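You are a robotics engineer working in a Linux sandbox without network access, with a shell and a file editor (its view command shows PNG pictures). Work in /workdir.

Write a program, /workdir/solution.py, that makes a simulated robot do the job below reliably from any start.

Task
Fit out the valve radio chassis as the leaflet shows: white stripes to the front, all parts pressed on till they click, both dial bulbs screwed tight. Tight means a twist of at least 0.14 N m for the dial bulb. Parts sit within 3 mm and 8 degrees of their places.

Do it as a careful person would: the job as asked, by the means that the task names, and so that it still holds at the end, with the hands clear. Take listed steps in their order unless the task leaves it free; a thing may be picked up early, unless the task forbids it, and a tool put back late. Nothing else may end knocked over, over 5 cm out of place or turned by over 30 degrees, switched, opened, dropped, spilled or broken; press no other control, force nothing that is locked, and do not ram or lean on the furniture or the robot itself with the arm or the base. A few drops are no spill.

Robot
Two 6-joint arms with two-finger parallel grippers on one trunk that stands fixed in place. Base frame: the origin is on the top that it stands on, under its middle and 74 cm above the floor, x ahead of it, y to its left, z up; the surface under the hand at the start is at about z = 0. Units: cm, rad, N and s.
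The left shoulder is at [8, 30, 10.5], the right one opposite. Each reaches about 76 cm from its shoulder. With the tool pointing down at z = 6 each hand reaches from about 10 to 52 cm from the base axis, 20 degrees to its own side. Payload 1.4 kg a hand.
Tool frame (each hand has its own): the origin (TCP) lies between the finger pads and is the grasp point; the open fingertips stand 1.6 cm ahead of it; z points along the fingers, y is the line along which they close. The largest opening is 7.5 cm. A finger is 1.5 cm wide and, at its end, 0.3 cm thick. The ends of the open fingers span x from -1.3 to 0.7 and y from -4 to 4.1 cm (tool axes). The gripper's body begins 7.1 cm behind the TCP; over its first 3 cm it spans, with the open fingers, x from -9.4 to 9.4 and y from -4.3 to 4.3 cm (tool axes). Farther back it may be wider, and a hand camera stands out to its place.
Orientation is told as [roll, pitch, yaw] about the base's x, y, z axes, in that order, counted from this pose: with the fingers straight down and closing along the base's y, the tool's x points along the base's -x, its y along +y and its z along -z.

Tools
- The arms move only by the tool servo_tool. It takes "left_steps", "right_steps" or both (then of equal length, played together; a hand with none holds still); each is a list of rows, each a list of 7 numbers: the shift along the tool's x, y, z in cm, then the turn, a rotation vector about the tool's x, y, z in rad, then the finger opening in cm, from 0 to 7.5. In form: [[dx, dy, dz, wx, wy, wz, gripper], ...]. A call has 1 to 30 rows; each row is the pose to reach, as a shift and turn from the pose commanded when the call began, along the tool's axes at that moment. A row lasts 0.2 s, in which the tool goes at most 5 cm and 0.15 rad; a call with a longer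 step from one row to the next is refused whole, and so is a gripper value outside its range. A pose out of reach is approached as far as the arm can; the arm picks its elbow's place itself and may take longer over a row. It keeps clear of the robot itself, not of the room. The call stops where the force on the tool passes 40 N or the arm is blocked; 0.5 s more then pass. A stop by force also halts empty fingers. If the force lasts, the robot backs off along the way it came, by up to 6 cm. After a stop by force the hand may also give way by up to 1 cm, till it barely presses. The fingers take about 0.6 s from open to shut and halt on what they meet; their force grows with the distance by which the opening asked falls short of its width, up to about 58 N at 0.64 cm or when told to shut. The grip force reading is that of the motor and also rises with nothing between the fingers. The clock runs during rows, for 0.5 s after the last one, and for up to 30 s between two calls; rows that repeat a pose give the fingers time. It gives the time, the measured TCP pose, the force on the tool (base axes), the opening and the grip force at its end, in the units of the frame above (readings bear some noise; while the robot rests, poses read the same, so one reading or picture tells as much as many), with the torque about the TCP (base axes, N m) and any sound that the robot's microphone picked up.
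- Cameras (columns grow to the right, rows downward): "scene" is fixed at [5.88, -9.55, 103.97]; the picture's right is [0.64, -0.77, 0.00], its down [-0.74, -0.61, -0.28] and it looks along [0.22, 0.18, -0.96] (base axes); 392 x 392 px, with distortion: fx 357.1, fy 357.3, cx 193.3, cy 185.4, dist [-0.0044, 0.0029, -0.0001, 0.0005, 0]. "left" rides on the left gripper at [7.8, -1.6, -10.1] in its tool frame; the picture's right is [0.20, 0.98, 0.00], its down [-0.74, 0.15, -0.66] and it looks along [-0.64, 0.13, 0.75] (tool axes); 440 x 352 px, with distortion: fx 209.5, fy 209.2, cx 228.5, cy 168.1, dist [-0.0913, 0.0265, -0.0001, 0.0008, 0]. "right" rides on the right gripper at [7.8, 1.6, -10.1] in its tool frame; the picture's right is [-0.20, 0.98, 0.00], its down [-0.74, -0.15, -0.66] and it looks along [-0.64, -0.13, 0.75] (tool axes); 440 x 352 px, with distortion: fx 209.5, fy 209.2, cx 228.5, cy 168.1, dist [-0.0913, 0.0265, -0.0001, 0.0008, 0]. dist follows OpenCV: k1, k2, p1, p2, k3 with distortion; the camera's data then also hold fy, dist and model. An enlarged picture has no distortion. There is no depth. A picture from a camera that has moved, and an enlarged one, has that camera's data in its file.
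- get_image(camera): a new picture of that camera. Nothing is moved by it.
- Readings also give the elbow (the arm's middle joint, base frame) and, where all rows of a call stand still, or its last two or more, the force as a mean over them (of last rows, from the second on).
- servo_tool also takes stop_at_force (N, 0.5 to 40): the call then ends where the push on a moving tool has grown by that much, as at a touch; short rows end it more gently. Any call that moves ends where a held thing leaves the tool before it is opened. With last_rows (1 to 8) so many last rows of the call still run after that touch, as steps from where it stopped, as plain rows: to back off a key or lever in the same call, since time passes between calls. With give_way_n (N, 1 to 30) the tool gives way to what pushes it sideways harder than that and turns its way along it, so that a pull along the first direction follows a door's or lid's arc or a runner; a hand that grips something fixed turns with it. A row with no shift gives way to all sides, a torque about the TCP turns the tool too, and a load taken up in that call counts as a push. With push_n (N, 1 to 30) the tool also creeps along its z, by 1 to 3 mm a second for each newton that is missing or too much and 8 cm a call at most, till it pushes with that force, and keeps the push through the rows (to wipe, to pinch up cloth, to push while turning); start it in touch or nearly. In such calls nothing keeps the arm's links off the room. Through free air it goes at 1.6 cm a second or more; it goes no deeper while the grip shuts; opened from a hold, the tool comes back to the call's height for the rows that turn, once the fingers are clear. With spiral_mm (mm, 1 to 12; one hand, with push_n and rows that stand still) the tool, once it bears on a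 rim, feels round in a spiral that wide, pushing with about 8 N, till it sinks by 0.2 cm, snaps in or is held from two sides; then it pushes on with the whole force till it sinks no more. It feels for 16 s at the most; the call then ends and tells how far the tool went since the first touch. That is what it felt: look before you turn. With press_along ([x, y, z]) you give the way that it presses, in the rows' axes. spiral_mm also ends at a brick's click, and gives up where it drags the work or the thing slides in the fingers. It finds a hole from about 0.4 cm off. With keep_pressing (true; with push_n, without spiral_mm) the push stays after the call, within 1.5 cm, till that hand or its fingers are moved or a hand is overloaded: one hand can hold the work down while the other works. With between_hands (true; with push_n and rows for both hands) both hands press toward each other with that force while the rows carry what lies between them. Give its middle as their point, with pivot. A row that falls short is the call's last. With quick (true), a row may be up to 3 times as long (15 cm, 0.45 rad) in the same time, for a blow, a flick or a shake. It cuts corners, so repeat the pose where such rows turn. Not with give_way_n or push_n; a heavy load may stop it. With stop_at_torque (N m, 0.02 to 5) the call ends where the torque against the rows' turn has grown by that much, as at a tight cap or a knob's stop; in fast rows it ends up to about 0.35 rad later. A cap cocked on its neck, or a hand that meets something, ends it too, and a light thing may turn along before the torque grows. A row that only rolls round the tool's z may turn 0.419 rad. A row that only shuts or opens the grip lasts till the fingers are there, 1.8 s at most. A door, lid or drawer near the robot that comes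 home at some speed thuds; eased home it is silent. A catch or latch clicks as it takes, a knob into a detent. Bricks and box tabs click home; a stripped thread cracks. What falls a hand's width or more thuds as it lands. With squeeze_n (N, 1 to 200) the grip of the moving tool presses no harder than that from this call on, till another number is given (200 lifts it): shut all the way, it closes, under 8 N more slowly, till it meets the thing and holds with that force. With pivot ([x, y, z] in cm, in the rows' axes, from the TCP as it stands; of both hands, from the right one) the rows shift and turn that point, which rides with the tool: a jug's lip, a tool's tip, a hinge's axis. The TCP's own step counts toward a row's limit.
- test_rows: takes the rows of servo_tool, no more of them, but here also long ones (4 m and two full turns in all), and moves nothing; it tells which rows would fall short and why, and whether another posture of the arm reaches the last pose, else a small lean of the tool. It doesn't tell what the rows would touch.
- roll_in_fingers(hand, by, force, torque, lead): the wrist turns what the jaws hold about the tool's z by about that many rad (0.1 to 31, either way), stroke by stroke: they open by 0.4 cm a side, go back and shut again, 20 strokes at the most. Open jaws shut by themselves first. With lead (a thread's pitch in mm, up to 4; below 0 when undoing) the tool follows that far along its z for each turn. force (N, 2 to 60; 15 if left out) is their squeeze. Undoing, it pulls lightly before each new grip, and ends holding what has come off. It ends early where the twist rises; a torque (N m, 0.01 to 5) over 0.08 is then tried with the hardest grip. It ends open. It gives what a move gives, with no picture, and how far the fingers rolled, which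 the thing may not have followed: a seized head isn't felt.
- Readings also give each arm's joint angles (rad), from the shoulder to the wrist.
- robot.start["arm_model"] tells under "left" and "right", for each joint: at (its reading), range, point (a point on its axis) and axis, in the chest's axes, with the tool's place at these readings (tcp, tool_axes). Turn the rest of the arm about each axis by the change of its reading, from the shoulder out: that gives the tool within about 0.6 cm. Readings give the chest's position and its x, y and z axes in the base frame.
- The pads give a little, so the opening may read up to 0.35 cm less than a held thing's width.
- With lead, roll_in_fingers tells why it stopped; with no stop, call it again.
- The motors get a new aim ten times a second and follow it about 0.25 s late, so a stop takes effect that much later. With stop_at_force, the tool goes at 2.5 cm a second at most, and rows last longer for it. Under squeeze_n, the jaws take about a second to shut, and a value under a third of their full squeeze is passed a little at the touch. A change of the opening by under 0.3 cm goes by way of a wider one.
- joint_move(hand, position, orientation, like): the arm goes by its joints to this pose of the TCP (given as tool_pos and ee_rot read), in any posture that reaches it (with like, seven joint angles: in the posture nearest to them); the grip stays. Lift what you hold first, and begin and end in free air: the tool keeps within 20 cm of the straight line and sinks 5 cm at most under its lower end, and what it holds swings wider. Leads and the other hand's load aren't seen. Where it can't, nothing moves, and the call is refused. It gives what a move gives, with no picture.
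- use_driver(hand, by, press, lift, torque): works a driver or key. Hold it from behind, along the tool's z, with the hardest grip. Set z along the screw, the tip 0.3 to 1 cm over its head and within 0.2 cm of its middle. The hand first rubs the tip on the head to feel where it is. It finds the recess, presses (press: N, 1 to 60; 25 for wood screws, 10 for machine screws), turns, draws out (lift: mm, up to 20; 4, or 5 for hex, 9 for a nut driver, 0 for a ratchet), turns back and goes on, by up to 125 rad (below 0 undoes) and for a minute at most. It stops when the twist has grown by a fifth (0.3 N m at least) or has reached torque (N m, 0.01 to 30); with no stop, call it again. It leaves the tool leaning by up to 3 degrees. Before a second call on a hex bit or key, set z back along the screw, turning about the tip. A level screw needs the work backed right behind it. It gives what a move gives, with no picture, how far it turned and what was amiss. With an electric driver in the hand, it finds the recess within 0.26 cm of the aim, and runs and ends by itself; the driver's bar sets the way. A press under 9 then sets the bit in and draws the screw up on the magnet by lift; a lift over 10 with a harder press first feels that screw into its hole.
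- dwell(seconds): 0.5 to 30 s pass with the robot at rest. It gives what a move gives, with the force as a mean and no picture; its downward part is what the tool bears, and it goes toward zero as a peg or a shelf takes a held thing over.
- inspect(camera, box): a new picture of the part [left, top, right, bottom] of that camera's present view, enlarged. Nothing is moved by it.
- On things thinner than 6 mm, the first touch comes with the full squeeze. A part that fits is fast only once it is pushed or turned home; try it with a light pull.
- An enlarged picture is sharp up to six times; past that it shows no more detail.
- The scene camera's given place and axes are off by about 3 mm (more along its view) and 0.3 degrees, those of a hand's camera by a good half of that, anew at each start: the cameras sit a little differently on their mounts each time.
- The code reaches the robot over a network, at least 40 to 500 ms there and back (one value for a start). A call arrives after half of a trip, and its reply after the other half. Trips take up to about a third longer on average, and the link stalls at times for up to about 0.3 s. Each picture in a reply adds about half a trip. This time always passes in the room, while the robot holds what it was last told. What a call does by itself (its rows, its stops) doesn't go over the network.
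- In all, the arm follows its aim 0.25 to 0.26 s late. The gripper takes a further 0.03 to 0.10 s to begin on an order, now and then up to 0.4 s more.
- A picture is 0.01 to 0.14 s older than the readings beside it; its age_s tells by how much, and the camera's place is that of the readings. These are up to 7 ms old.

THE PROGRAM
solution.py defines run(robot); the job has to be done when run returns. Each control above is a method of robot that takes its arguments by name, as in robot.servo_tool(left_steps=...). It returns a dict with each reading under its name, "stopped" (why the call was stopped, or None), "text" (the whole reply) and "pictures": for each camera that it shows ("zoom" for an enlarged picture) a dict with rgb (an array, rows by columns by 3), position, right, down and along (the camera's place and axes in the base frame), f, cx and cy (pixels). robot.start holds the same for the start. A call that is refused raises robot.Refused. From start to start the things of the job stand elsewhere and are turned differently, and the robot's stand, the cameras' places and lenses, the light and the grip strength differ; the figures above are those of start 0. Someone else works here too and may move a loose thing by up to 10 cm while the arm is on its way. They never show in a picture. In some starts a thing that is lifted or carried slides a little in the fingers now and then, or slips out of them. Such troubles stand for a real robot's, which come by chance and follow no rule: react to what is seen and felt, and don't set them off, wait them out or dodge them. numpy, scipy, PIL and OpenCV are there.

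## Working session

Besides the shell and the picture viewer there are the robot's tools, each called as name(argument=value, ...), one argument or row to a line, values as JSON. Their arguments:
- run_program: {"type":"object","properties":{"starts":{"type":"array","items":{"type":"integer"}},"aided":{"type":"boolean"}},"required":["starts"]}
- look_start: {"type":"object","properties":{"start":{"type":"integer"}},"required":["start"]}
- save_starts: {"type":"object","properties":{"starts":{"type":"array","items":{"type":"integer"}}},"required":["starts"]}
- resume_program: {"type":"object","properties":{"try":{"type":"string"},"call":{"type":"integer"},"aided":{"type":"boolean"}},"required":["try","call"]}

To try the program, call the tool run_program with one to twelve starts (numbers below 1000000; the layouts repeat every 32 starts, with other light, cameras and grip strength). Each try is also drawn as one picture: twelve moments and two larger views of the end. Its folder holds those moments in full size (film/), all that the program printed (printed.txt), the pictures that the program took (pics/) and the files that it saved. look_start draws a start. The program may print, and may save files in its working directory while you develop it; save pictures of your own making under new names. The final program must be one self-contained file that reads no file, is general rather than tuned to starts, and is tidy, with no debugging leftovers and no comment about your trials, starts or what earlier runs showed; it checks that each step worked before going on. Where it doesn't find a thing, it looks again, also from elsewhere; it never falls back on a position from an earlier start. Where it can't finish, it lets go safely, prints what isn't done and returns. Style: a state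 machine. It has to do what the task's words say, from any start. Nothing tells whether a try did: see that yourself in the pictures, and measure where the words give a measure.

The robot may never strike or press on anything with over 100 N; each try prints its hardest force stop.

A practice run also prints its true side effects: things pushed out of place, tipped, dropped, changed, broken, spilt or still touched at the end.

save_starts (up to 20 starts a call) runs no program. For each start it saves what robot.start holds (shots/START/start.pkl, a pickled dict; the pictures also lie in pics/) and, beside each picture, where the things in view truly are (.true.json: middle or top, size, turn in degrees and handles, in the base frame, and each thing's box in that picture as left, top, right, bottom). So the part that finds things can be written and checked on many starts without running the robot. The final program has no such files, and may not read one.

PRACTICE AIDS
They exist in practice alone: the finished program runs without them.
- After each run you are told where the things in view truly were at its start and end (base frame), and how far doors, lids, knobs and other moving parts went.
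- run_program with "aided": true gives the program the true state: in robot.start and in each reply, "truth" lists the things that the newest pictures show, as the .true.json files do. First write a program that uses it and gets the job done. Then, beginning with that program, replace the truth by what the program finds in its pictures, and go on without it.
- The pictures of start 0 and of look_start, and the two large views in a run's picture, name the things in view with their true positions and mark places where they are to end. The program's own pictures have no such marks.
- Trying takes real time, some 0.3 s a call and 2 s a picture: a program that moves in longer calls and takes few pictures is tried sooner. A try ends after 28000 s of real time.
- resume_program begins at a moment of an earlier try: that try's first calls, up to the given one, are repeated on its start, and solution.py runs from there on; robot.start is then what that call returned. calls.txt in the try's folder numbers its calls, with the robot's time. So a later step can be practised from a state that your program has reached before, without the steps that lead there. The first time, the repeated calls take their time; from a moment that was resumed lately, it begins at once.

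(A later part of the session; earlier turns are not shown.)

run_program(
  starts=[0],
)

```text
start 0: the program ran to its end; ended at 35 s after 22 calls; force stops 0; side effects: none; picture: runs/020_start0/film.png
truly, at the start (base frame, cm): valve radio chassis middle [30.0, 12.0, 4.4], turned -90.0 degrees; red valve middle [23.1, 33.4, 5.8], turned -113.0 degrees; gold valve middle [29.3, 40.6, 5.8], turned -103.0 degrees; clear glass valve middle [29.5, 33.6, 6.2], turned -58.0 degrees; black valve middle [35.7, 40.9, 6.0], turned -118.0 degrees; green coil middle [13.4, -0.5, 3.1], turned 108.0 degrees; yellow coil middle [63.5, -18.5, 3.1], turned -135.0 degrees; purple coil middle [45.8, 9.6, 3.1], turned -21.0 degrees; screening can middle [42.1, 41.1, 5.6], turned -88.0 degrees; screening can middle [16.8, 33.1, 5.6], turned -88.0 degrees; blue capacitor middle [50.8, 26.0, 1.5], turned 169.0 degrees; blue capacitor middle [44.0, 22.4, 1.5], turned 146.0 degrees; dial bulb middle [28.4, -10.0, 2.7], turned -90.0 degrees; dial bulb middle [28.4, -17.0, 2.7], turned -90.0 degrees; brown fluted knob middle [24.3, -12.2, 3.0], turned -74.0 degrees; brown fluted knob middle [20.5, -18.8, 3.0], turned 106.0 degrees
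truly, at the end (base frame, cm): valve radio chassis middle [30.0, 12.0, 4.4], turned -90.0 degrees; red valve middle [22.9, 40.4, 5.8], turned -68.0 degrees; red valve middle [23.1, 33.4, 5.8], turned -113.0 degrees; gold valve middle [29.3, 40.6, 5.8], turned -103.0 degrees; clear glass valve middle [29.5, 33.6, 6.2], turned -58.0 degrees; black valve middle [35.7, 40.9, 6.0], turned -118.0 degrees; green coil middle [13.4, -0.5, 3.1], turned 108.0 degrees; yellow coil middle [63.5, -18.5, 3.1], turned -135.0 degrees; purple coil middle [45.8, 9.6, 3.1], turned -21.0 degrees; screening can middle [42.1, 41.1, 5.6], turned -88.0 degrees; screening can middle [16.5, 40.1, 5.6], turned -88.0 degrees; screening can middle [16.8, 33.1, 5.6], turned -88.0 degrees; blue capacitor middle [50.8, 26.0, 1.5], turned 169.0 degrees; blue capacitor middle [44.0, 22.4, 1.5], turned 146.0 degrees; dial bulb middle [28.4, -10.0, 2.7], turned -90.0 degrees; dial bulb middle [28.4, -17.0, 2.7], turned -90.0 degrees
```

```bash
cd /workdir && cut -c1-520 runs/020_start0/out.txt | grep -v '^      !'
```

```text
FIND_CHASSIS  t0 call 0 view 0 cpu 2
      search seek_chassis 0.57 n496 s0.6 view 0
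    grip (7.5,) 7.49
open 7.49 rows 7.5 right hand would fall short: row 28, 29, 30 (row 28: the arm would meet the robot's body; short by 0.7 cm and 0.052 rad; no clear posture reaches the last pose 
open 7.49 rows 7.5 right hand would fall short: row 14, 15, 16, 17, 18, 19, 20, 21, 22, 23, 24, 25, 26, 27, 28, 29, 30 (row 14: the arm would meet the robot's body; short by 0.4 c
open 7.49 rows 2.0 right hand would fall short: row 28, 29, 30 (row 28: the arm would meet the robot's body; short by 0.7 cm and 0.052 rad; no clear posture reaches the last pose 
open 7.49 rows 2.0 right hand would fall short: row 14, 15, 16, 17, 18, 19, 20, 21, 22, 23, 24, 25, 26, 27, 28, 29, 30 (row 14: the arm would meet the robot's body; short by 0.4 c
    grip (2.0,) 1.98
open 1.98 rows 7.5 right hand would fall short: row 27, 28, 29, 30 (row 27: the arm would meet the robot's body; short by 0.6 cm and 0.035 rad; no clear posture reaches the last p
open 1.98 rows 7.5 right hand would fall short: row 14, 15, 16, 17, 18, 19, 20, 21, 22, 23, 24, 25, 26, 27, 28, 29, 30 (row 14: the arm would meet the robot's body; short by 0.4 c
open 1.98 rows 2.0 right hand would fall short: row 27, 28, 29, 30 (row 27: the arm would meet the robot's body; short by 0.6 cm and 0.035 rad; no clear posture reaches the last p
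open 1.98 rows 2.0 right hand would fall short: row 14, 15, 16, 17, 18, 19, 20, 21, 22, 23, 24, 25, 26, 27, 28, 29, 30 (row 14: the arm would meet the robot's body; short by 0.4 c
None ['clock: 28.3', 'right_tool_pos: [16.69, -22.92, 10.99]', 'right_ee_rot: [-0.009, -0.248, 0.605]', 'right_force: [-0.3, 1.6, 1.2]', 'right_torque: [-0.03, -0.02, -0.01]', 'right_gripper_width: 1.98', 'right_gripper_force: 0.2', 'right_joint angles: [0.597, -0.641, 0.0, 2.304, 1.229, 1.578, -0.009]', 'right_elbow: [-5.43, -37.55, 31.49]', "right hand out of reach, approached as far as the arm can: row 7 (row 7: the arm would meet the robot's body; short by 2.2 cm and 0.07 rad)", "right joints allow a turn about
aim [ 0.6  -0.7   2.75  1.3   0.    0.  ] q [ 0.6  -0.64  2.3   1.23  0.01 -0.01]
None ['clock: 29.6', 'right_tool_pos: [16.68, -22.92, 10.99]', 'right_ee_rot: [-0.009, -0.248, 0.605]', 'right_force: [0.0, 0.7, 0.2]', 'right_mean force: [0.28, 0.88, 0.77]', 'right_torque: [-0.03, -0.02, -0.01]', 'right_gripper_width: 1.98', 'right_gripper_force: 0.0', 'right_joint angles: [0.597, -0.641, 0.0, 2.304, 1.229, 1.578, -0.009]', 'right_elbow: [-5.43, -37.55, 31.49]', "right joints allow a turn about the tool's z of: [2.269, 0.0]"]
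    grip (2.0,) 1.98
aim [ 0.6  -0.7   2.75  1.3   0.    0.  ] q [ 0.6  -0.64  2.3   1.23  0.01 -0.01]
None ['clock: 31.8', 'right_tool_pos: [18.97, -21.2, 16.24]', 'right_ee_rot: [0.007, -0.427, 0.597]', 'right_force: [0.0, -0.1, -1.4]', 'right_mean force: [-0.31, -0.34, -1.13]', 'right_torque: [0.03, -0.02, 0.0]', 'right_gripper_width: 1.98', 'right_gripper_force: 0.0', 'right_joint angles: [0.586, -0.654, 0.0, 2.122, 1.244, 1.559, -0.009]', 'right_elbow: [-5.46, -37.93, 31.32]', "right joints allow a turn about the tool's z of: [2.443, -2.443]"]
aim [ 0.6  -0.7   2.55  1.3   0.    0.  ] q [ 0.59 -0.65  2.12  1.24 -0.01 -0.01]
None ['clock: 32.7', 'right_tool_pos: [18.96, -21.18, 16.23]', 'right_ee_rot: [0.007, -0.427, 0.598]', 'right_force: [-0.5, -0.2, -1.1]', 'right_torque: [0.0, -0.01, -0.01]', 'right_gripper_width: 1.98', 'right_gripper_force: 0.2', 'right_joint angles: [0.588, -0.653, 0.0, 2.122, 1.244, 1.559, -0.01]', 'right_elbow: [-5.46, -37.93, 31.32]']
aim [ 0.59 -0.65  2.12  1.24 -0.01 -0.01] q [ 0.59 -0.65  2.12  1.24 -0.01 -0.01]
None ['clock: 34.4', 'right_tool_pos: [18.97, -21.2, 16.23]', 'right_ee_rot: [0.009, -0.427, 0.597]', 'right_force: [0.1, 0.2, 0.8]', 'right_mean force: [-0.22, 0.15, 0.01]', 'right_torque: [-0.01, -0.02, -0.03]', 'right_gripper_width: 7.52', 'right_gripper_force: 0.1', 'right_joint angles: [0.586, -0.653, 0.0, 2.122, 1.244, 1.559, -0.01]', 'right_elbow: [-5.46, -37.93, 31.32]', "right joints allow a turn about the tool's z of: [2.443, -2.443]"]
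    grip (7.5,) 7.52
aim [ 0.59 -0.65  2.12  1.24 -0.01 -0.01] q [ 0.59 -0.65  2.12  1.24 -0.01 -0.01]
```

```bash
cd /workdir && wc -l src/*.py exp/dbg.py && cat build.sh && cat src/a_geom.py src/d_arm.py
```

```text
   152 src/a_geom.py
   402 src/b_vision.py
   295 src/c_models.py
   330 src/d_arm.py
    85 src/e_paths.py
   247 src/f_bench.py
   166 src/g_plan.py
   532 src/h_job.py
   100 exp/dbg.py
  2309 total
cd /workdir; cat src/[a-h]_*.py exp/dbg.py "$@" > solution.py
from enum import Enum
from functools import lru_cache

import numpy as np
import cv2
from scipy.sparse.csgraph import dijkstra
from scipy.spatial import ConvexHull
from scipy.spatial.transform import Rotation

EX, EY, EZ = np.eye(3)
TOOL_DOWN = np.diag([-1.0, 1.0, -1.0])


def unit(v):
    return v / np.maximum(np.linalg.norm(v, axis=-1, keepdims=True), 1e-12)


def wrap(a):
    return (a + np.pi) % (2 * np.pi) - np.pi


def rot(v):
    return Rotation.from_rotvec(np.array(v, float)).as_matrix()


def rotvec(R):
    return Rotation.from_matrix(R).as_rotvec()


def rot_z(a):
    return rot(np.multiply.outer(a, EZ))


def rot_y(a):
    return rot(np.multiply.outer(a, EY))


def circle(count):
    return rot_z(np.arange(count) * 2 * np.pi / count)[:, :, 0]


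def grid(x0, x1, y0, y1, step, z=0.0):
    x, y = np.meshgrid(np.arange(x0, x1 + 1e-6, step), np.arange(y0, y1 + 1e-6, step))
    return np.c_[x.ravel(), y.ravel(), np.full(x.size, z)]


def pose(R=np.eye(3), p=(0, 0, 0)):
    R, p = np.asarray(R, float), np.asarray(p, float)
    T = np.zeros(np.broadcast_shapes(R.shape[:-2], p.shape[:-1]) + (4, 4))
    T[..., :3, :3], T[..., :3, 3], T[..., 3, 3] = R, p, 1
    return T


def inv(T):
    R = np.swapaxes(T[..., :3, :3], -1, -2)
    return pose(R, -(R @ T[..., :3, 3:])[..., 0])


def apply(T, points):
    """Moves points by a pose; many poses give a row of points for each."""
    if T.ndim > 2:
        return np.atleast_2d(points) @ np.swapaxes(T[..., :3, :3], -1, -2) + T[..., None, :3, 3]
    return np.asarray(points, float) @ T[:3, :3].T + T[:3, 3]


def shifted(T, d):
    return pose(T[..., :3, :3], T[..., :3, 3] + d)


def blend(A, B, s):
    s = np.asarray(s, float)[..., None]
    return pose(rot(s * rotvec(B[:3, :3] @ A[:3, :3].T)) @ A[:3, :3], A[:3, 3] + s * (B[:3, 3] - A[:3, 3]))


def apart(A, B):
    """Distance and angle between two poses."""
    return np.linalg.norm(A[:3, 3] - B[:3, 3]), np.linalg.norm(rotvec(A[:3, :3] @ B[:3, :3].T))


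# ---------------------------------------------------------------- arm kinematics
# Joints are counted alike for both arms: swing, shoulder, elbow, wrist pitch, wrist yaw, roll.
SHOULDER_OUT, SHOULDER_Z, UPPER_ARM, FOREARM, FOREARM_BEND = 2.0, 10.5, 26.4, 25.224, 0.2402
WRIST_LINK, HAND_LENGTH, HAND_OFFSET = 7.406, 16.625, 4.40
JOINT_LOW = np.array([-2.58, -1.536, 0.035, -1.536, -1.536, -2.059])
JOINT_HIGH = np.array([2.58, 2.059, 3.054, 1.536, 1.536, 2.059])
ARM_BASE = {"left": np.array([6.0, 30.0, 0.0]), "right": np.array([6.0, -30.0, 0.0])}


def joints_from_reading(side, angles):
    s = -1.0 if side == "left" else 1.0
    return np.array([s * angles[0], angles[1], angles[3], angles[4], s * (angles[5] - np.pi / 2), s * angles[6]])


def arm_chain(side, q):
    """Tool pose, and a point and the axis of every joint, for joint angles of any leading shape."""
    q = np.asarray(q, float)
    c, s = np.cos(q[..., :1]), np.sin(q[..., :1])
    out, across = c * EX + s * EY, c * EY - s * EX

    def in_plane(a):
        return np.sin(a) * out + np.cos(a) * EZ

    pitch = np.cumsum(q[..., 1:4], axis=-1)
    shoulder = ARM_BASE[side] + SHOULDER_OUT * out + SHOULDER_Z * EZ
    elbow = shoulder + UPPER_ARM * in_plane(pitch[..., :1])
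    wrist = elbow + FOREARM * in_plane(pitch[..., 1:2] - FOREARM_BEND)
    ahead, under = in_plane(pitch[..., 2:]), in_plane(pitch[..., 2:] + np.pi / 2)
    centre = wrist + WRIST_LINK * ahead
    z = np.cos(q[..., 4:5]) * ahead + np.sin(q[..., 4:5]) * np.cross(under, ahead)
    x = np.cos(q[..., 5:]) * under + np.sin(q[..., 5:]) * np.cross(z, under)
    T = pose(np.stack([x, np.cross(z, x), z], -1), centre + HAND_LENGTH * z + HAND_OFFSET * x)
    zero = np.zeros_like(out)
    return (T, np.stack([zero + ARM_BASE[side], shoulder, elbow, wrist, centre, centre], -2),
            np.stack([zero + EZ, across, across, across, under, z], -2))


def forward(side, q):
    return arm_chain(side, q)[0]


def inverse(side, T):
    """Joint angles for tool poses, and how far the arm is from stretched or folded (below 0: out of reach)."""
    x, z = T[..., :3, 0], T[..., :3, 2]
    centre = T[..., :3, 3] - HAND_LENGTH * z - HAND_OFFSET * x - ARM_BASE[side]
    swing = np.arctan2(centre[..., 1], centre[..., 0])
    c, s = np.cos(swing)[..., None], np.sin(swing)[..., None]
    out, across = c * EX + s * EY, c * EY - s * EX
    pitch = np.arctan2((z * out).sum(-1), z[..., 2]) % (2 * np.pi)
    yaw = -np.arcsin(np.clip((z * across).sum(-1), -1, 1))
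    under = np.cos(pitch)[..., None] * out - np.sin(pitch)[..., None] * EZ
    roll = np.arctan2((x * np.cross(z, under)).sum(-1), (x * under).sum(-1))
    radius = np.hypot(centre[..., 0], centre[..., 1])
    r = radius - SHOULDER_OUT - WRIST_LINK * np.sin(pitch)
    h = centre[..., 2] - SHOULDER_Z - WRIST_LINK * np.cos(pitch)
    cosine = (r * r + h * h - UPPER_ARM ** 2 - FOREARM ** 2) / (2 * UPPER_ARM * FOREARM)
    bend = np.arccos(np.clip(cosine, -1, 1))
    shoulder = np.arctan2(r, h) - np.arctan2(FOREARM * np.sin(bend), UPPER_ARM + FOREARM * np.cos(bend))
    elbow = bend + FOREARM_BEND
    q = np.stack([swing, shoulder, elbow, pitch - shoulder - elbow, yaw, roll], -1)
    return q, np.minimum(bend - 0.25, (radius - 5.0) / 20)


def jacobian(side, q, point=None):
    """Shift (cm) of a point on the tool and turn (rad) of the tool, in base axes, for each joint."""
    T, points, axes = arm_chain(side, q)
    point = T[:3, 3] if point is None else point
    return np.vstack([np.cross(axes, point - points).T, axes.T])


def pose_from_reading(side, reply):
    R = Rotation.from_euler("xyz", reply[side + "_ee_rot"]).as_matrix() @ TOOL_DOWN
    return pose(R, reply[side + "_tool_pos"])


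# ---------------------------------------------------------------- keeping clear of things
class Room:
    """Boxes and cylinders over the table, to be kept clear of."""

    def __init__(self, bulk):
        self.poses = np.array([T for T, _, _ in bulk], np.float32)
        self.halves = np.array([half for _, half, _ in bulk], np.float32)
        self.round = np.array([is_round for _, _, is_round in bulk])
        self.extent = (np.abs(self.poses[:, :3, :3]) @ self.halves[:, :, None])[:, :, 0]

    def clearance(self, balls, most=3.0):
        """For balls (x, y, z, radius) of any leading shape: the room around each, up to so much."""
        flat = balls.reshape(-1, 4).astype(np.float32).T.copy()
        gaps = np.minimum(flat[2] - flat[3], most)
        reach = flat[3] + most
        low, high = flat[:3] - reach, flat[:3] + reach
        starts, ends = self.poses[:, :3, 3] - self.extent, self.poses[:, :3, 3] + self.extent
        for k in np.flatnonzero((starts < high.max(1, initial=-999)).all(1) & (ends > low.min(1, initial=999)).all(1)):
            near = np.flatnonzero(((starts[k, :, None] < high) & (ends[k, :, None] > low)).all(0))
            out = np.abs(self.poses[k, :3, :3].T @ (flat[:3, near] - self.poses[k, :3, 3:]))
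            if self.round[k]:
                out = np.array([np.hypot(out[0], out[1]), out[2]]) - self.halves[k, 1:, None]
            else:
                out -= self.halves[k, :, None]
            distance = np.linalg.norm(np.maximum(out, 0), axis=0) + np.minimum(out.max(0), 0)
            gaps[near] = np.minimum(gaps[near], distance - flat[3, near])
        return gaps.reshape(balls.shape[:-1])


def finger_balls():
    """One finger as balls; y counts outwards from its inner face."""
    balls = []
    for z, radius, count in ((1.42, 0.2, 3), (0.75, 0.32, 3), (-0.15, 0.48, 3), (-1.25, 0.68, 3), (-2.6, 0.95, 3)):
        for x in np.linspace(0.6 - 0.8 * radius, z - 2.15 + 1.2 * radius, count):
            balls.append((x, radius, z, radius))
    return np.array(balls + [(x, 1.35, z, 1.4) for x, z in ((-0.6, -4.6), (-2.8, -4.6), (-5.0, -4.9), (-0.6, -6.4), (-8.0, -7.0))])


FINGER_BALLS = finger_balls()
TIP_BALLS = 18
BODY_BALLS = np.array([(x, y, -8.3, 1.6) for x in (-0.8, -4.4, -7.9) for y in (-2.9, 0, 2.9)]
                      + [(-4.4, 0, -11.5, 3.4), (-7.6, 0, -10.3, 2.1), (-4.4, 0, -16.6, 4.3)])
CAMERA_BALLS = np.array([(8.4, 1.7, -10.7, 2.2), (5.2, 1.1, -11.2, 1.3), (2.2, 0.6, -11.4, 1.3)])
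CAMERA_MOUNT = {"left": pose(rot((-0.599, -0.488, 1.303)), (7.758, -1.606, -9.998)),
                "right": pose(rot((-0.515, -0.633, 1.690)), (7.762, 1.607, -10.069))}
FIELD = np.linspace(-1.4, 1.4, 57)
NO_LOAD = np.zeros((0, 4))


def fingers_at(opening):
    finger = FINGER_BALLS + np.multiply.outer(np.divide(opening, 2), [0, 1, 0, 0])[..., None, :]
    return np.stack([finger, finger * (1, -1, 1, 1)], -2).reshape(finger.shape[:-2] + (2 * len(FINGER_BALLS), 4))


def moved_balls(T, balls):
    centres = apply(T, balls[..., :3])
    return np.concatenate([centres, np.broadcast_to(balls[..., 3:], centres.shape[:-1] + (1,))], -1)


def dense(path, step=0.03):
    """A path of joint angles with no joint going farther than so much from point to point."""
    path = np.asarray(path)
    counts = np.maximum(np.ceil(np.abs(np.diff(path[:, :6], axis=0)).max(1) / step), 1).astype(int)
    return np.vstack([a + (b - a) * np.arange(n)[:, None] / n for a, b, n in zip(path, path[1:], counts)] + [path[-1]])


def gripper_solids(opening):
    """What the gripper hides from its own camera, with a little to spare."""
    corners = np.array([(0.75, -0.12, 1.75), (-0.7, -0.12, 1.75), (0.75, 0.5, 1.75), (-0.7, 0.5, 1.75),
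                        (0.85, -0.05, -5.6), (0.85, 3.0, -5.6), (-7.9, -0.05, -5.6), (-7.9, 3.0, -5.6)])
    fingers = [hull_planes((corners + (0, opening / 2, 0)) * (1, side, 1)) for side in (1, -1)]
    return Solids(fingers + [box_planes((-9.6, -6.5, -16), (1.0, 6.5, -5.5))])


# ---------------------------------------------------------------- one arm
STIFFNESS = np.array([80.0, 80.0, 80.0, 10.0, 10.0, 10.0])
FRICTION = np.array([5.0, 10.0, 9.0, 8.0, 7.0, 8.0]) * 1e-3
# How far the hand may truly lie from its readings, in six groups of six: the joints' zeros, their sag under the
# hand's weight, their errors that change with their angles, the stand, the camera's mount, and the rest.
ERROR_SIZES = np.array([(0.015, 0.03, 0.04, 0.045, 0.035, 0.035), (0.001, 0.03, 0.04, 0.045, 0.02, 0.005),
                        (0.005, 0.05, 0.015, 0.01, 0.01, 0.003), (1.3, 0.8, 0.5, 0.01, 0.01, 0.02),
                        (0.12, 0.12, 0.15, 0.004, 0.004, 0.004), (0.045, 0.045, 0.045, 0.002, 0.002, 0.002)]).ravel()
JOINTS, STAND, MOUNT, REST = slice(0, 18), slice(18, 24), slice(24, 30), slice(30, 36)


class Mishap(Exception):
    """A move ended otherwise than it was meant to."""


class Arm:
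    """Moves one arm, and learns from its camera where its hand truly is."""

    def __init__(self, robot, side):
        self.robot, self.side = robot, side
        self.errors, self.doubt, self.snapped = np.zeros(36), np.diag(ERROR_SIZES ** 2), False
        self.parking = np.array([1.1 if side == "left" else -1.0, -0.5, 1.5, 1.0, 0, 0])
        self.read(robot.start)
        self.aim, self.aim_known = self.joints.copy(), False
        self.opening, self.last_look = 7.5, self.joints
        self.lens, self.gain = View(robot.start["pictures"][side]), np.ones(3, np.float32)
        self.fixed_balls = np.vstack([BODY_BALLS, CAMERA_BALLS * (1, -1 if side == "left" else 1, 1, 1)])
        self.field = self.free_field()
        q = np.random.default_rng(0).uniform((-2.3, -0.9, 0.3, 0.4, -0.9, -1.9), (2.3, 1.0, 2.7, 1.48, 0.9, 1.9), (14000, 6))
        T = forward(side, q)
        self.lookouts = q[(np.abs(T[:, 2, 3] - 24) < 9) & (T[:, 2, 2] < -0.6) & (T[:, 0, 3] > 0)]
        self.novelty = np.ones(len(self.lookouts))

    def read(self, reply):
        q = joints_from_reading(self.side, reply[self.side + "_joint angles"])
        weights = np.repeat([100.0, 1500.0], 3)
        gap = difference(pose_from_reading(self.side, reply), forward(self.side, q)) * weights
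        rows = np.vstack([jacobian(self.side, q) * weights[:, None], 2000 * np.eye(6)])
        self.joints = q + np.linalg.lstsq(rows, np.r_[gap, np.zeros(6)], rcond=None)[0]
        self.width = reply[self.side + "_gripper_width"]
        self.force = np.array(reply.get(self.side + "_mean force", reply[self.side + "_force"]))
        self.twist = reply[self.side + "_torque"][2]
        self.snapped |= any(line.startswith("heard") and ("snap" in line or "click" in line) for line in reply["text"].splitlines())
        return reply

    def parked(self):
        return np.abs(self.joints - self.parking).max() < 0.1

    # where the hand is
    def error_terms(self, q):
        T, points, axes = arm_chain(self.side, q)
        levers = T[..., None, :3, 3] - 12 * T[..., None, :3, 2] - 4 * T[..., None, :3, 0] - points
        return np.stack([np.ones_like(q), (levers[..., 0] * axes[..., 1] - levers[..., 1] * axes[..., 0]) / 30, np.cos(q) - 0.7], -2)

    def joint_errors(self, q):
        return (self.errors[JOINTS].reshape(3, 6) * self.error_terms(q)).sum(-2)

    def ends(self):
        base, stand, mount, rest = pose(p=ARM_BASE[self.side]), self.errors[STAND], self.errors[MOUNT], self.errors[REST]
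        return nudged(base, stand) @ inv(base), nudged(np.eye(4), mount + rest)

    def hand(self, q=None):
        q = self.joints if q is None else q
        before, after = self.ends()
        return before @ forward(self.side, q + self.joint_errors(q)) @ after

    def solve(self, T):
        """The readings at which the hand truly has these poses, and how far they are inside its reach."""
        before, after = self.ends()
        true, margin = inverse(self.side, inv(before) @ T @ inv(after))
        q = true - self.joint_errors(true - self.joint_errors(true))
        return q, np.minimum(margin, np.minimum(q - JOINT_LOW, JOINT_HIGH - q).min(-1))

    def sensitivity(self, point):
        """How the errors shift and turn the hand, told about a point in the room."""
        T, J = self.hand(), jacobian(self.side, self.joints, point)
        own = lever(point - T[:3, 3]) @ np.kron(np.eye(2), T[:3, :3])
        return np.hstack([J * term for term in self.error_terms(self.joints)] + [lever(point - ARM_BASE[self.side]), own, own])

    def uncertainty(self, point):
        G = self.sensitivity(point)
        return G @ self.doubt @ G.T

    def learn(self, fit, T, own=np.zeros((6, 6))):
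        """Takes in that a thing at T, give or take its own covariance, was seen as the fit tells. Gives its likeliest pose."""
        G = -self.sensitivity(T[:3, 3])
        before = G @ self.doubt @ G.T + own
        weight, step = np.linalg.inv(before), difference(fit.T, T)
        gain = self.doubt @ G.T @ weight
        self.errors = self.errors + gain @ step
        self.doubt = self.doubt - gain @ (before - np.linalg.inv(weight + fit.information)) @ gain.T
        return nudged(T, own @ weight @ step)

    def distrust(self, share):
        """Gives up a share of what was learnt."""
        self.doubt = self.doubt + share * (np.diag(ERROR_SIZES ** 2) - self.doubt)

    def forget_locals(self):
        kept = np.ones(36)
        kept[REST] = 0.9 * np.exp(-np.abs(self.joints - self.last_look).sum() / 0.5)
        fresh = (1 - kept ** 2) * ERROR_SIZES ** 2
        fresh[STAND] += np.array([0.015, 0.015, 0, 0, 0, 0.0003]) ** 2
        self.errors, self.doubt = self.errors * kept, self.doubt * np.outer(kept, kept) + np.diag(fresh)
        self.last_look = self.joints

    # pictures
    def look(self, points=None, size=None):
        """A picture, enlarged on some points with so much around them if they are given."""
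        self.forget_locals()
        if points is None:
            picture = self.robot.get_image(camera=self.side)["pictures"][self.side]
        else:
            pixels, depth = self.aimed(self.lens).project(np.atleast_2d(points))
            rim = size * self.lens.focal[0] / np.maximum(depth, 3.0)[:, None]
            low, high, whole = (pixels - rim).min(0), (pixels + rim).max(0), self.lens.size
            span = whole * np.clip(((high - low) / whole).max(), 0.17, 0.99)
            corner = np.clip((low + high - span) / 2, 0, whole - span - 1)
            picture = self.robot.inspect(camera=self.side, box=[int(v) for v in (*corner, *(corner + span))])["pictures"]["zoom"]
        return self.aimed(View(picture))

    def aimed(self, view):
        T = self.hand()
        view.camera, view.blockers, view.gain = T @ CAMERA_MOUNT[self.side], gripper_solids(self.width).at(T), self.gain
        return view

    def sight(self, q, spots, near):
        """How well the camera would show spots (point and normal) from each posture, from 0 to 1."""
        cameras, spots = (self.hand(q) @ CAMERA_MOUNT[self.side]).astype(np.float32), spots.astype(np.float32)
        rays = spots[:, :3] - cameras[:, None, :3, 3]
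        local, distance = rays @ cameras[:, :3, :3], np.linalg.norm(rays, axis=-1)
        cells = (local[..., :2] / np.maximum(local[..., 2:], 0.1) + FIELD[-1]) / (FIELD[1] - FIELD[0])
        cells = np.clip(cells + 0.5, 0, len(FIELD) - 1).astype(np.int16)
        facing = np.clip(-(rays * spots[:, 3:6]).sum(-1) / distance / 0.4 - 0.85, 0, 1)
        return self.field[cells[..., 1], cells[..., 0]] * np.minimum(near / distance, 1) ** 2 * facing

    def free_field(self):
        """The directions in which the camera sees past the open fingers."""
        view = self.aimed(self.lens)
        points = apply(view.camera, 30 * np.stack(np.broadcast_arrays(FIELD, FIELD[:, None], 1.0), -1).reshape(-1, 3))
        return cv2.erode(view.shows(points, 10).reshape(len(FIELD), -1).astype(np.float32), np.ones((3, 3)))

    # room taken up
    def balls(self, q, opening, load=NO_LOAD, T=None):
        """The hand, what it holds and the arm as balls; the fingertips come first."""
        T = self.hand(q) if T is None else T
        _, points, axes = arm_chain(self.side, q)
        links = [points[..., 4, :] - 4.0 * axes[..., 4, :], points[..., 3, :]]
        links += [points[..., 3, :] + s * (points[..., 2, :] - points[..., 3, :]) for s in (0.25, 0.5, 0.75, 1.0)]
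        links = np.stack(links, -2)
        links = np.concatenate([links, np.full(links.shape[:-1] + (1,), 5.0)], -1)
        return np.concatenate([moved_balls(T, fingers_at(opening)), moved_balls(T, np.vstack([self.fixed_balls, load])), links], -2)

    def clearance(self, room, q, opening, load=NO_LOAD, T=None):
        balls = self.balls(q, opening, load, T)
        gaps = room.clearance(balls)
        points, hand = arm_chain(self.side, q)[1], balls[..., :-4, :]
        for a, b, radius in ((0, 1, 4.6), (1, 2, 3.7)):
            start, span = points[..., a:a + 1, :], points[..., b:b + 1, :] - points[..., a:a + 1, :]
            share = np.clip(((hand[..., :3] - start) * span).sum(-1) / (span * span).sum(-1), 0, 1)
            distance = np.linalg.norm(hand[..., :3] - start - share[..., None] * span, axis=-1)
            gaps[..., :-4] = np.minimum(gaps[..., :-4], distance - hand[..., 3] - radius)
        return gaps

    def bulk(self, q):
        """This arm as something for the other one to keep clear of."""
        points = arm_chain(self.side, q)[1]
        upper = [np.r_[points[1] + s * (points[2] - points[1]), 5.0] for s in (0, 0.25, 0.5, 0.75)]
        balls = np.vstack([self.balls(q, 7.5)[2 * len(FINGER_BALLS) - 8:], upper, np.r_[self.hand(q)[:3, 3], 4.0]])
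        return [post_at(x, y, r + 2, z - r - 2, z + r + 2) for x, y, z, r in balls] + [post_at(*points[0, :2], 7.0, 0, 12)]

    # moving
    def play(self, aims, opening=None, **options):
        """Sends joint aims as rows."""
        self.opening = self.opening if opening is None else float(np.clip(opening, 0, 7.5))
        aims = np.clip(np.atleast_2d(aims), JOINT_LOW + 0.002, JOINT_HIGH - 0.002)
        for first in range(0, len(aims), 30):
            steps = inv(forward(self.side, self.aim)) @ forward(self.side, aims[first:first + 30])
            turns = rotvec(steps[:, :3, :3])
            for before, turn in zip(turns, turns[1:]):
                if before @ turn < -4:
                    turn -= 2 * np.pi * unit(turn)
            rows = np.c_[steps[:, :3, 3], turns, np.full(len(steps), self.opening)]
            self.aim = aims[first:first + 30][-1]
            reply = self.read(self.robot.servo_tool(**{self.side + "_steps": rows.tolist()}, **options))
            if reply["stopped"]:
                self.aim, self.aim_known = self.joints.copy(), False
                raise Mishap(reply["stopped"])

    def follow(self, path, speed=1.0, opening=None, rest=0, **options):
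        """Goes from the present aim through the joint aims of a path, starting and ending gently."""
        path = np.vstack([self.aim, np.clip(path, JOINT_LOW + 0.002, JOINT_HIGH - 0.002)])
        path = dense(np.c_[path, np.r_[np.ravel(speed)[0], np.broadcast_to(speed, len(path) - 1)]])
        path, speed = path[:, :6], path[1:, 6]
        T = forward(self.side, path)
        shifts = np.linalg.norm(np.diff(T[:, :3, 3], axis=0), axis=1)
        turns = np.linalg.norm(rotvec(T[1:, :3, :3] @ np.swapaxes(T[:-1, :3, :3], 1, 2)), axis=1)
        lengths = np.max([shifts / 4.7, turns / 0.14, np.abs(np.diff(path, axis=0)).max(1) / 0.2], axis=0) / speed
        marks = np.r_[0, np.cumsum(lengths + 1e-9)]
        count = int(np.ceil(marks[-1] + min(marks[-1], 2.0)))
        pace = np.minimum(np.minimum(np.arange(1, count + 1), np.arange(count, 0, -1)) / 3, 1.0)
        pace = pace if marks[-1] <= pace.sum() else np.ones(count)
        times = np.cumsum(pace) / pace.sum() * marks[-1]
        aims = np.array([np.interp(times, marks, column) for column in path.T]).T
        self.play(np.vstack([aims] + [aims[-1]] * rest), opening, **options)

    def renew_aim(self):
        """In free air: makes the robot's aim and the one reckoned with here the same again."""
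        q = np.clip(self.joints, JOINT_LOW + 0.03, JOINT_HIGH - 0.03)
        T = forward(self.side, q)
        angles = Rotation.from_matrix(T[:3, :3] @ TOOL_DOWN).as_euler("xyz")
        try:
            self.read(self.robot.joint_move(hand=self.side, position=T[:3, 3].tolist(), orientation=angles.tolist()))
        except self.robot.Refused:
            return
        self.aim, self.aim_known = q, True

    def miss(self, q, point):
        """How far a point that rides with the hand, and the hand's turn, are from where they would be at q."""
        gap = jacobian(self.side, self.joints, point) @ (q - self.joints)
        return np.linalg.norm(gap[:3]), np.linalg.norm(gap[3:])

    def settle(self, T, point=None, within=0.1, tries=4):
        """Works off what friction leaves between the hand and a pose close by."""
        q = self.solve(T)[0]
        point = T[:3, 3] if point is None else point
        for _ in range(tries):
            shift, turn = self.miss(q, point)
            if shift < within and turn < 0.2 * within:
                return
            lead = np.clip(self.aim - self.joints - 0.3 * (q - self.joints), -3 * FRICTION, 3 * FRICTION)
            self.follow([q + np.where(np.abs(q - self.joints) > 2 * FRICTION, 0.8 * FRICTION * np.sign(q - self.joints), lead)], 0.6)

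    def leading(self, path, pushes, point):
        """Aims that lead a path of readings by the joints' friction and by pushes downwards."""
        lead, aims = np.clip(self.aim - self.joints, -1.5 * FRICTION, 1.5 * FRICTION), []
        for before, q, push in zip(path, path[1:], pushes):
            lead = lead + (FRICTION * np.sign(q - before) - lead) * np.clip(np.abs(q - before) / 0.002 - 0.3, 0, 0.6)
            aims.append(q + lead + self.give(q, point, push))
        return aims

    def glide(self, path, speed, push=0.0, point=None, rest=0):
        """Follows a path of readings closely, with a push downwards that grows along it."""
        self.follow(self.leading(path, push * np.linspace(0, 1, len(path))[1:] ** 2, point), speed, rest=rest)

    def trace(self, path, push, point):
        """Follows a path of readings closely, a row to each point, pushing downwards all the way."""
        self.play(self.leading(path, np.full(len(path), push), point))

    def give(self, q, point, push):
        """How far the soft joints give way when a point on the hand pushes down so hard."""
        return jacobian(self.side, q, point)[2] * -push / 100 / STIFFNESS

    def grip(self, opening, squeeze=200):
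        self.play([self.aim] * 3, opening, squeeze_n=squeeze)
```

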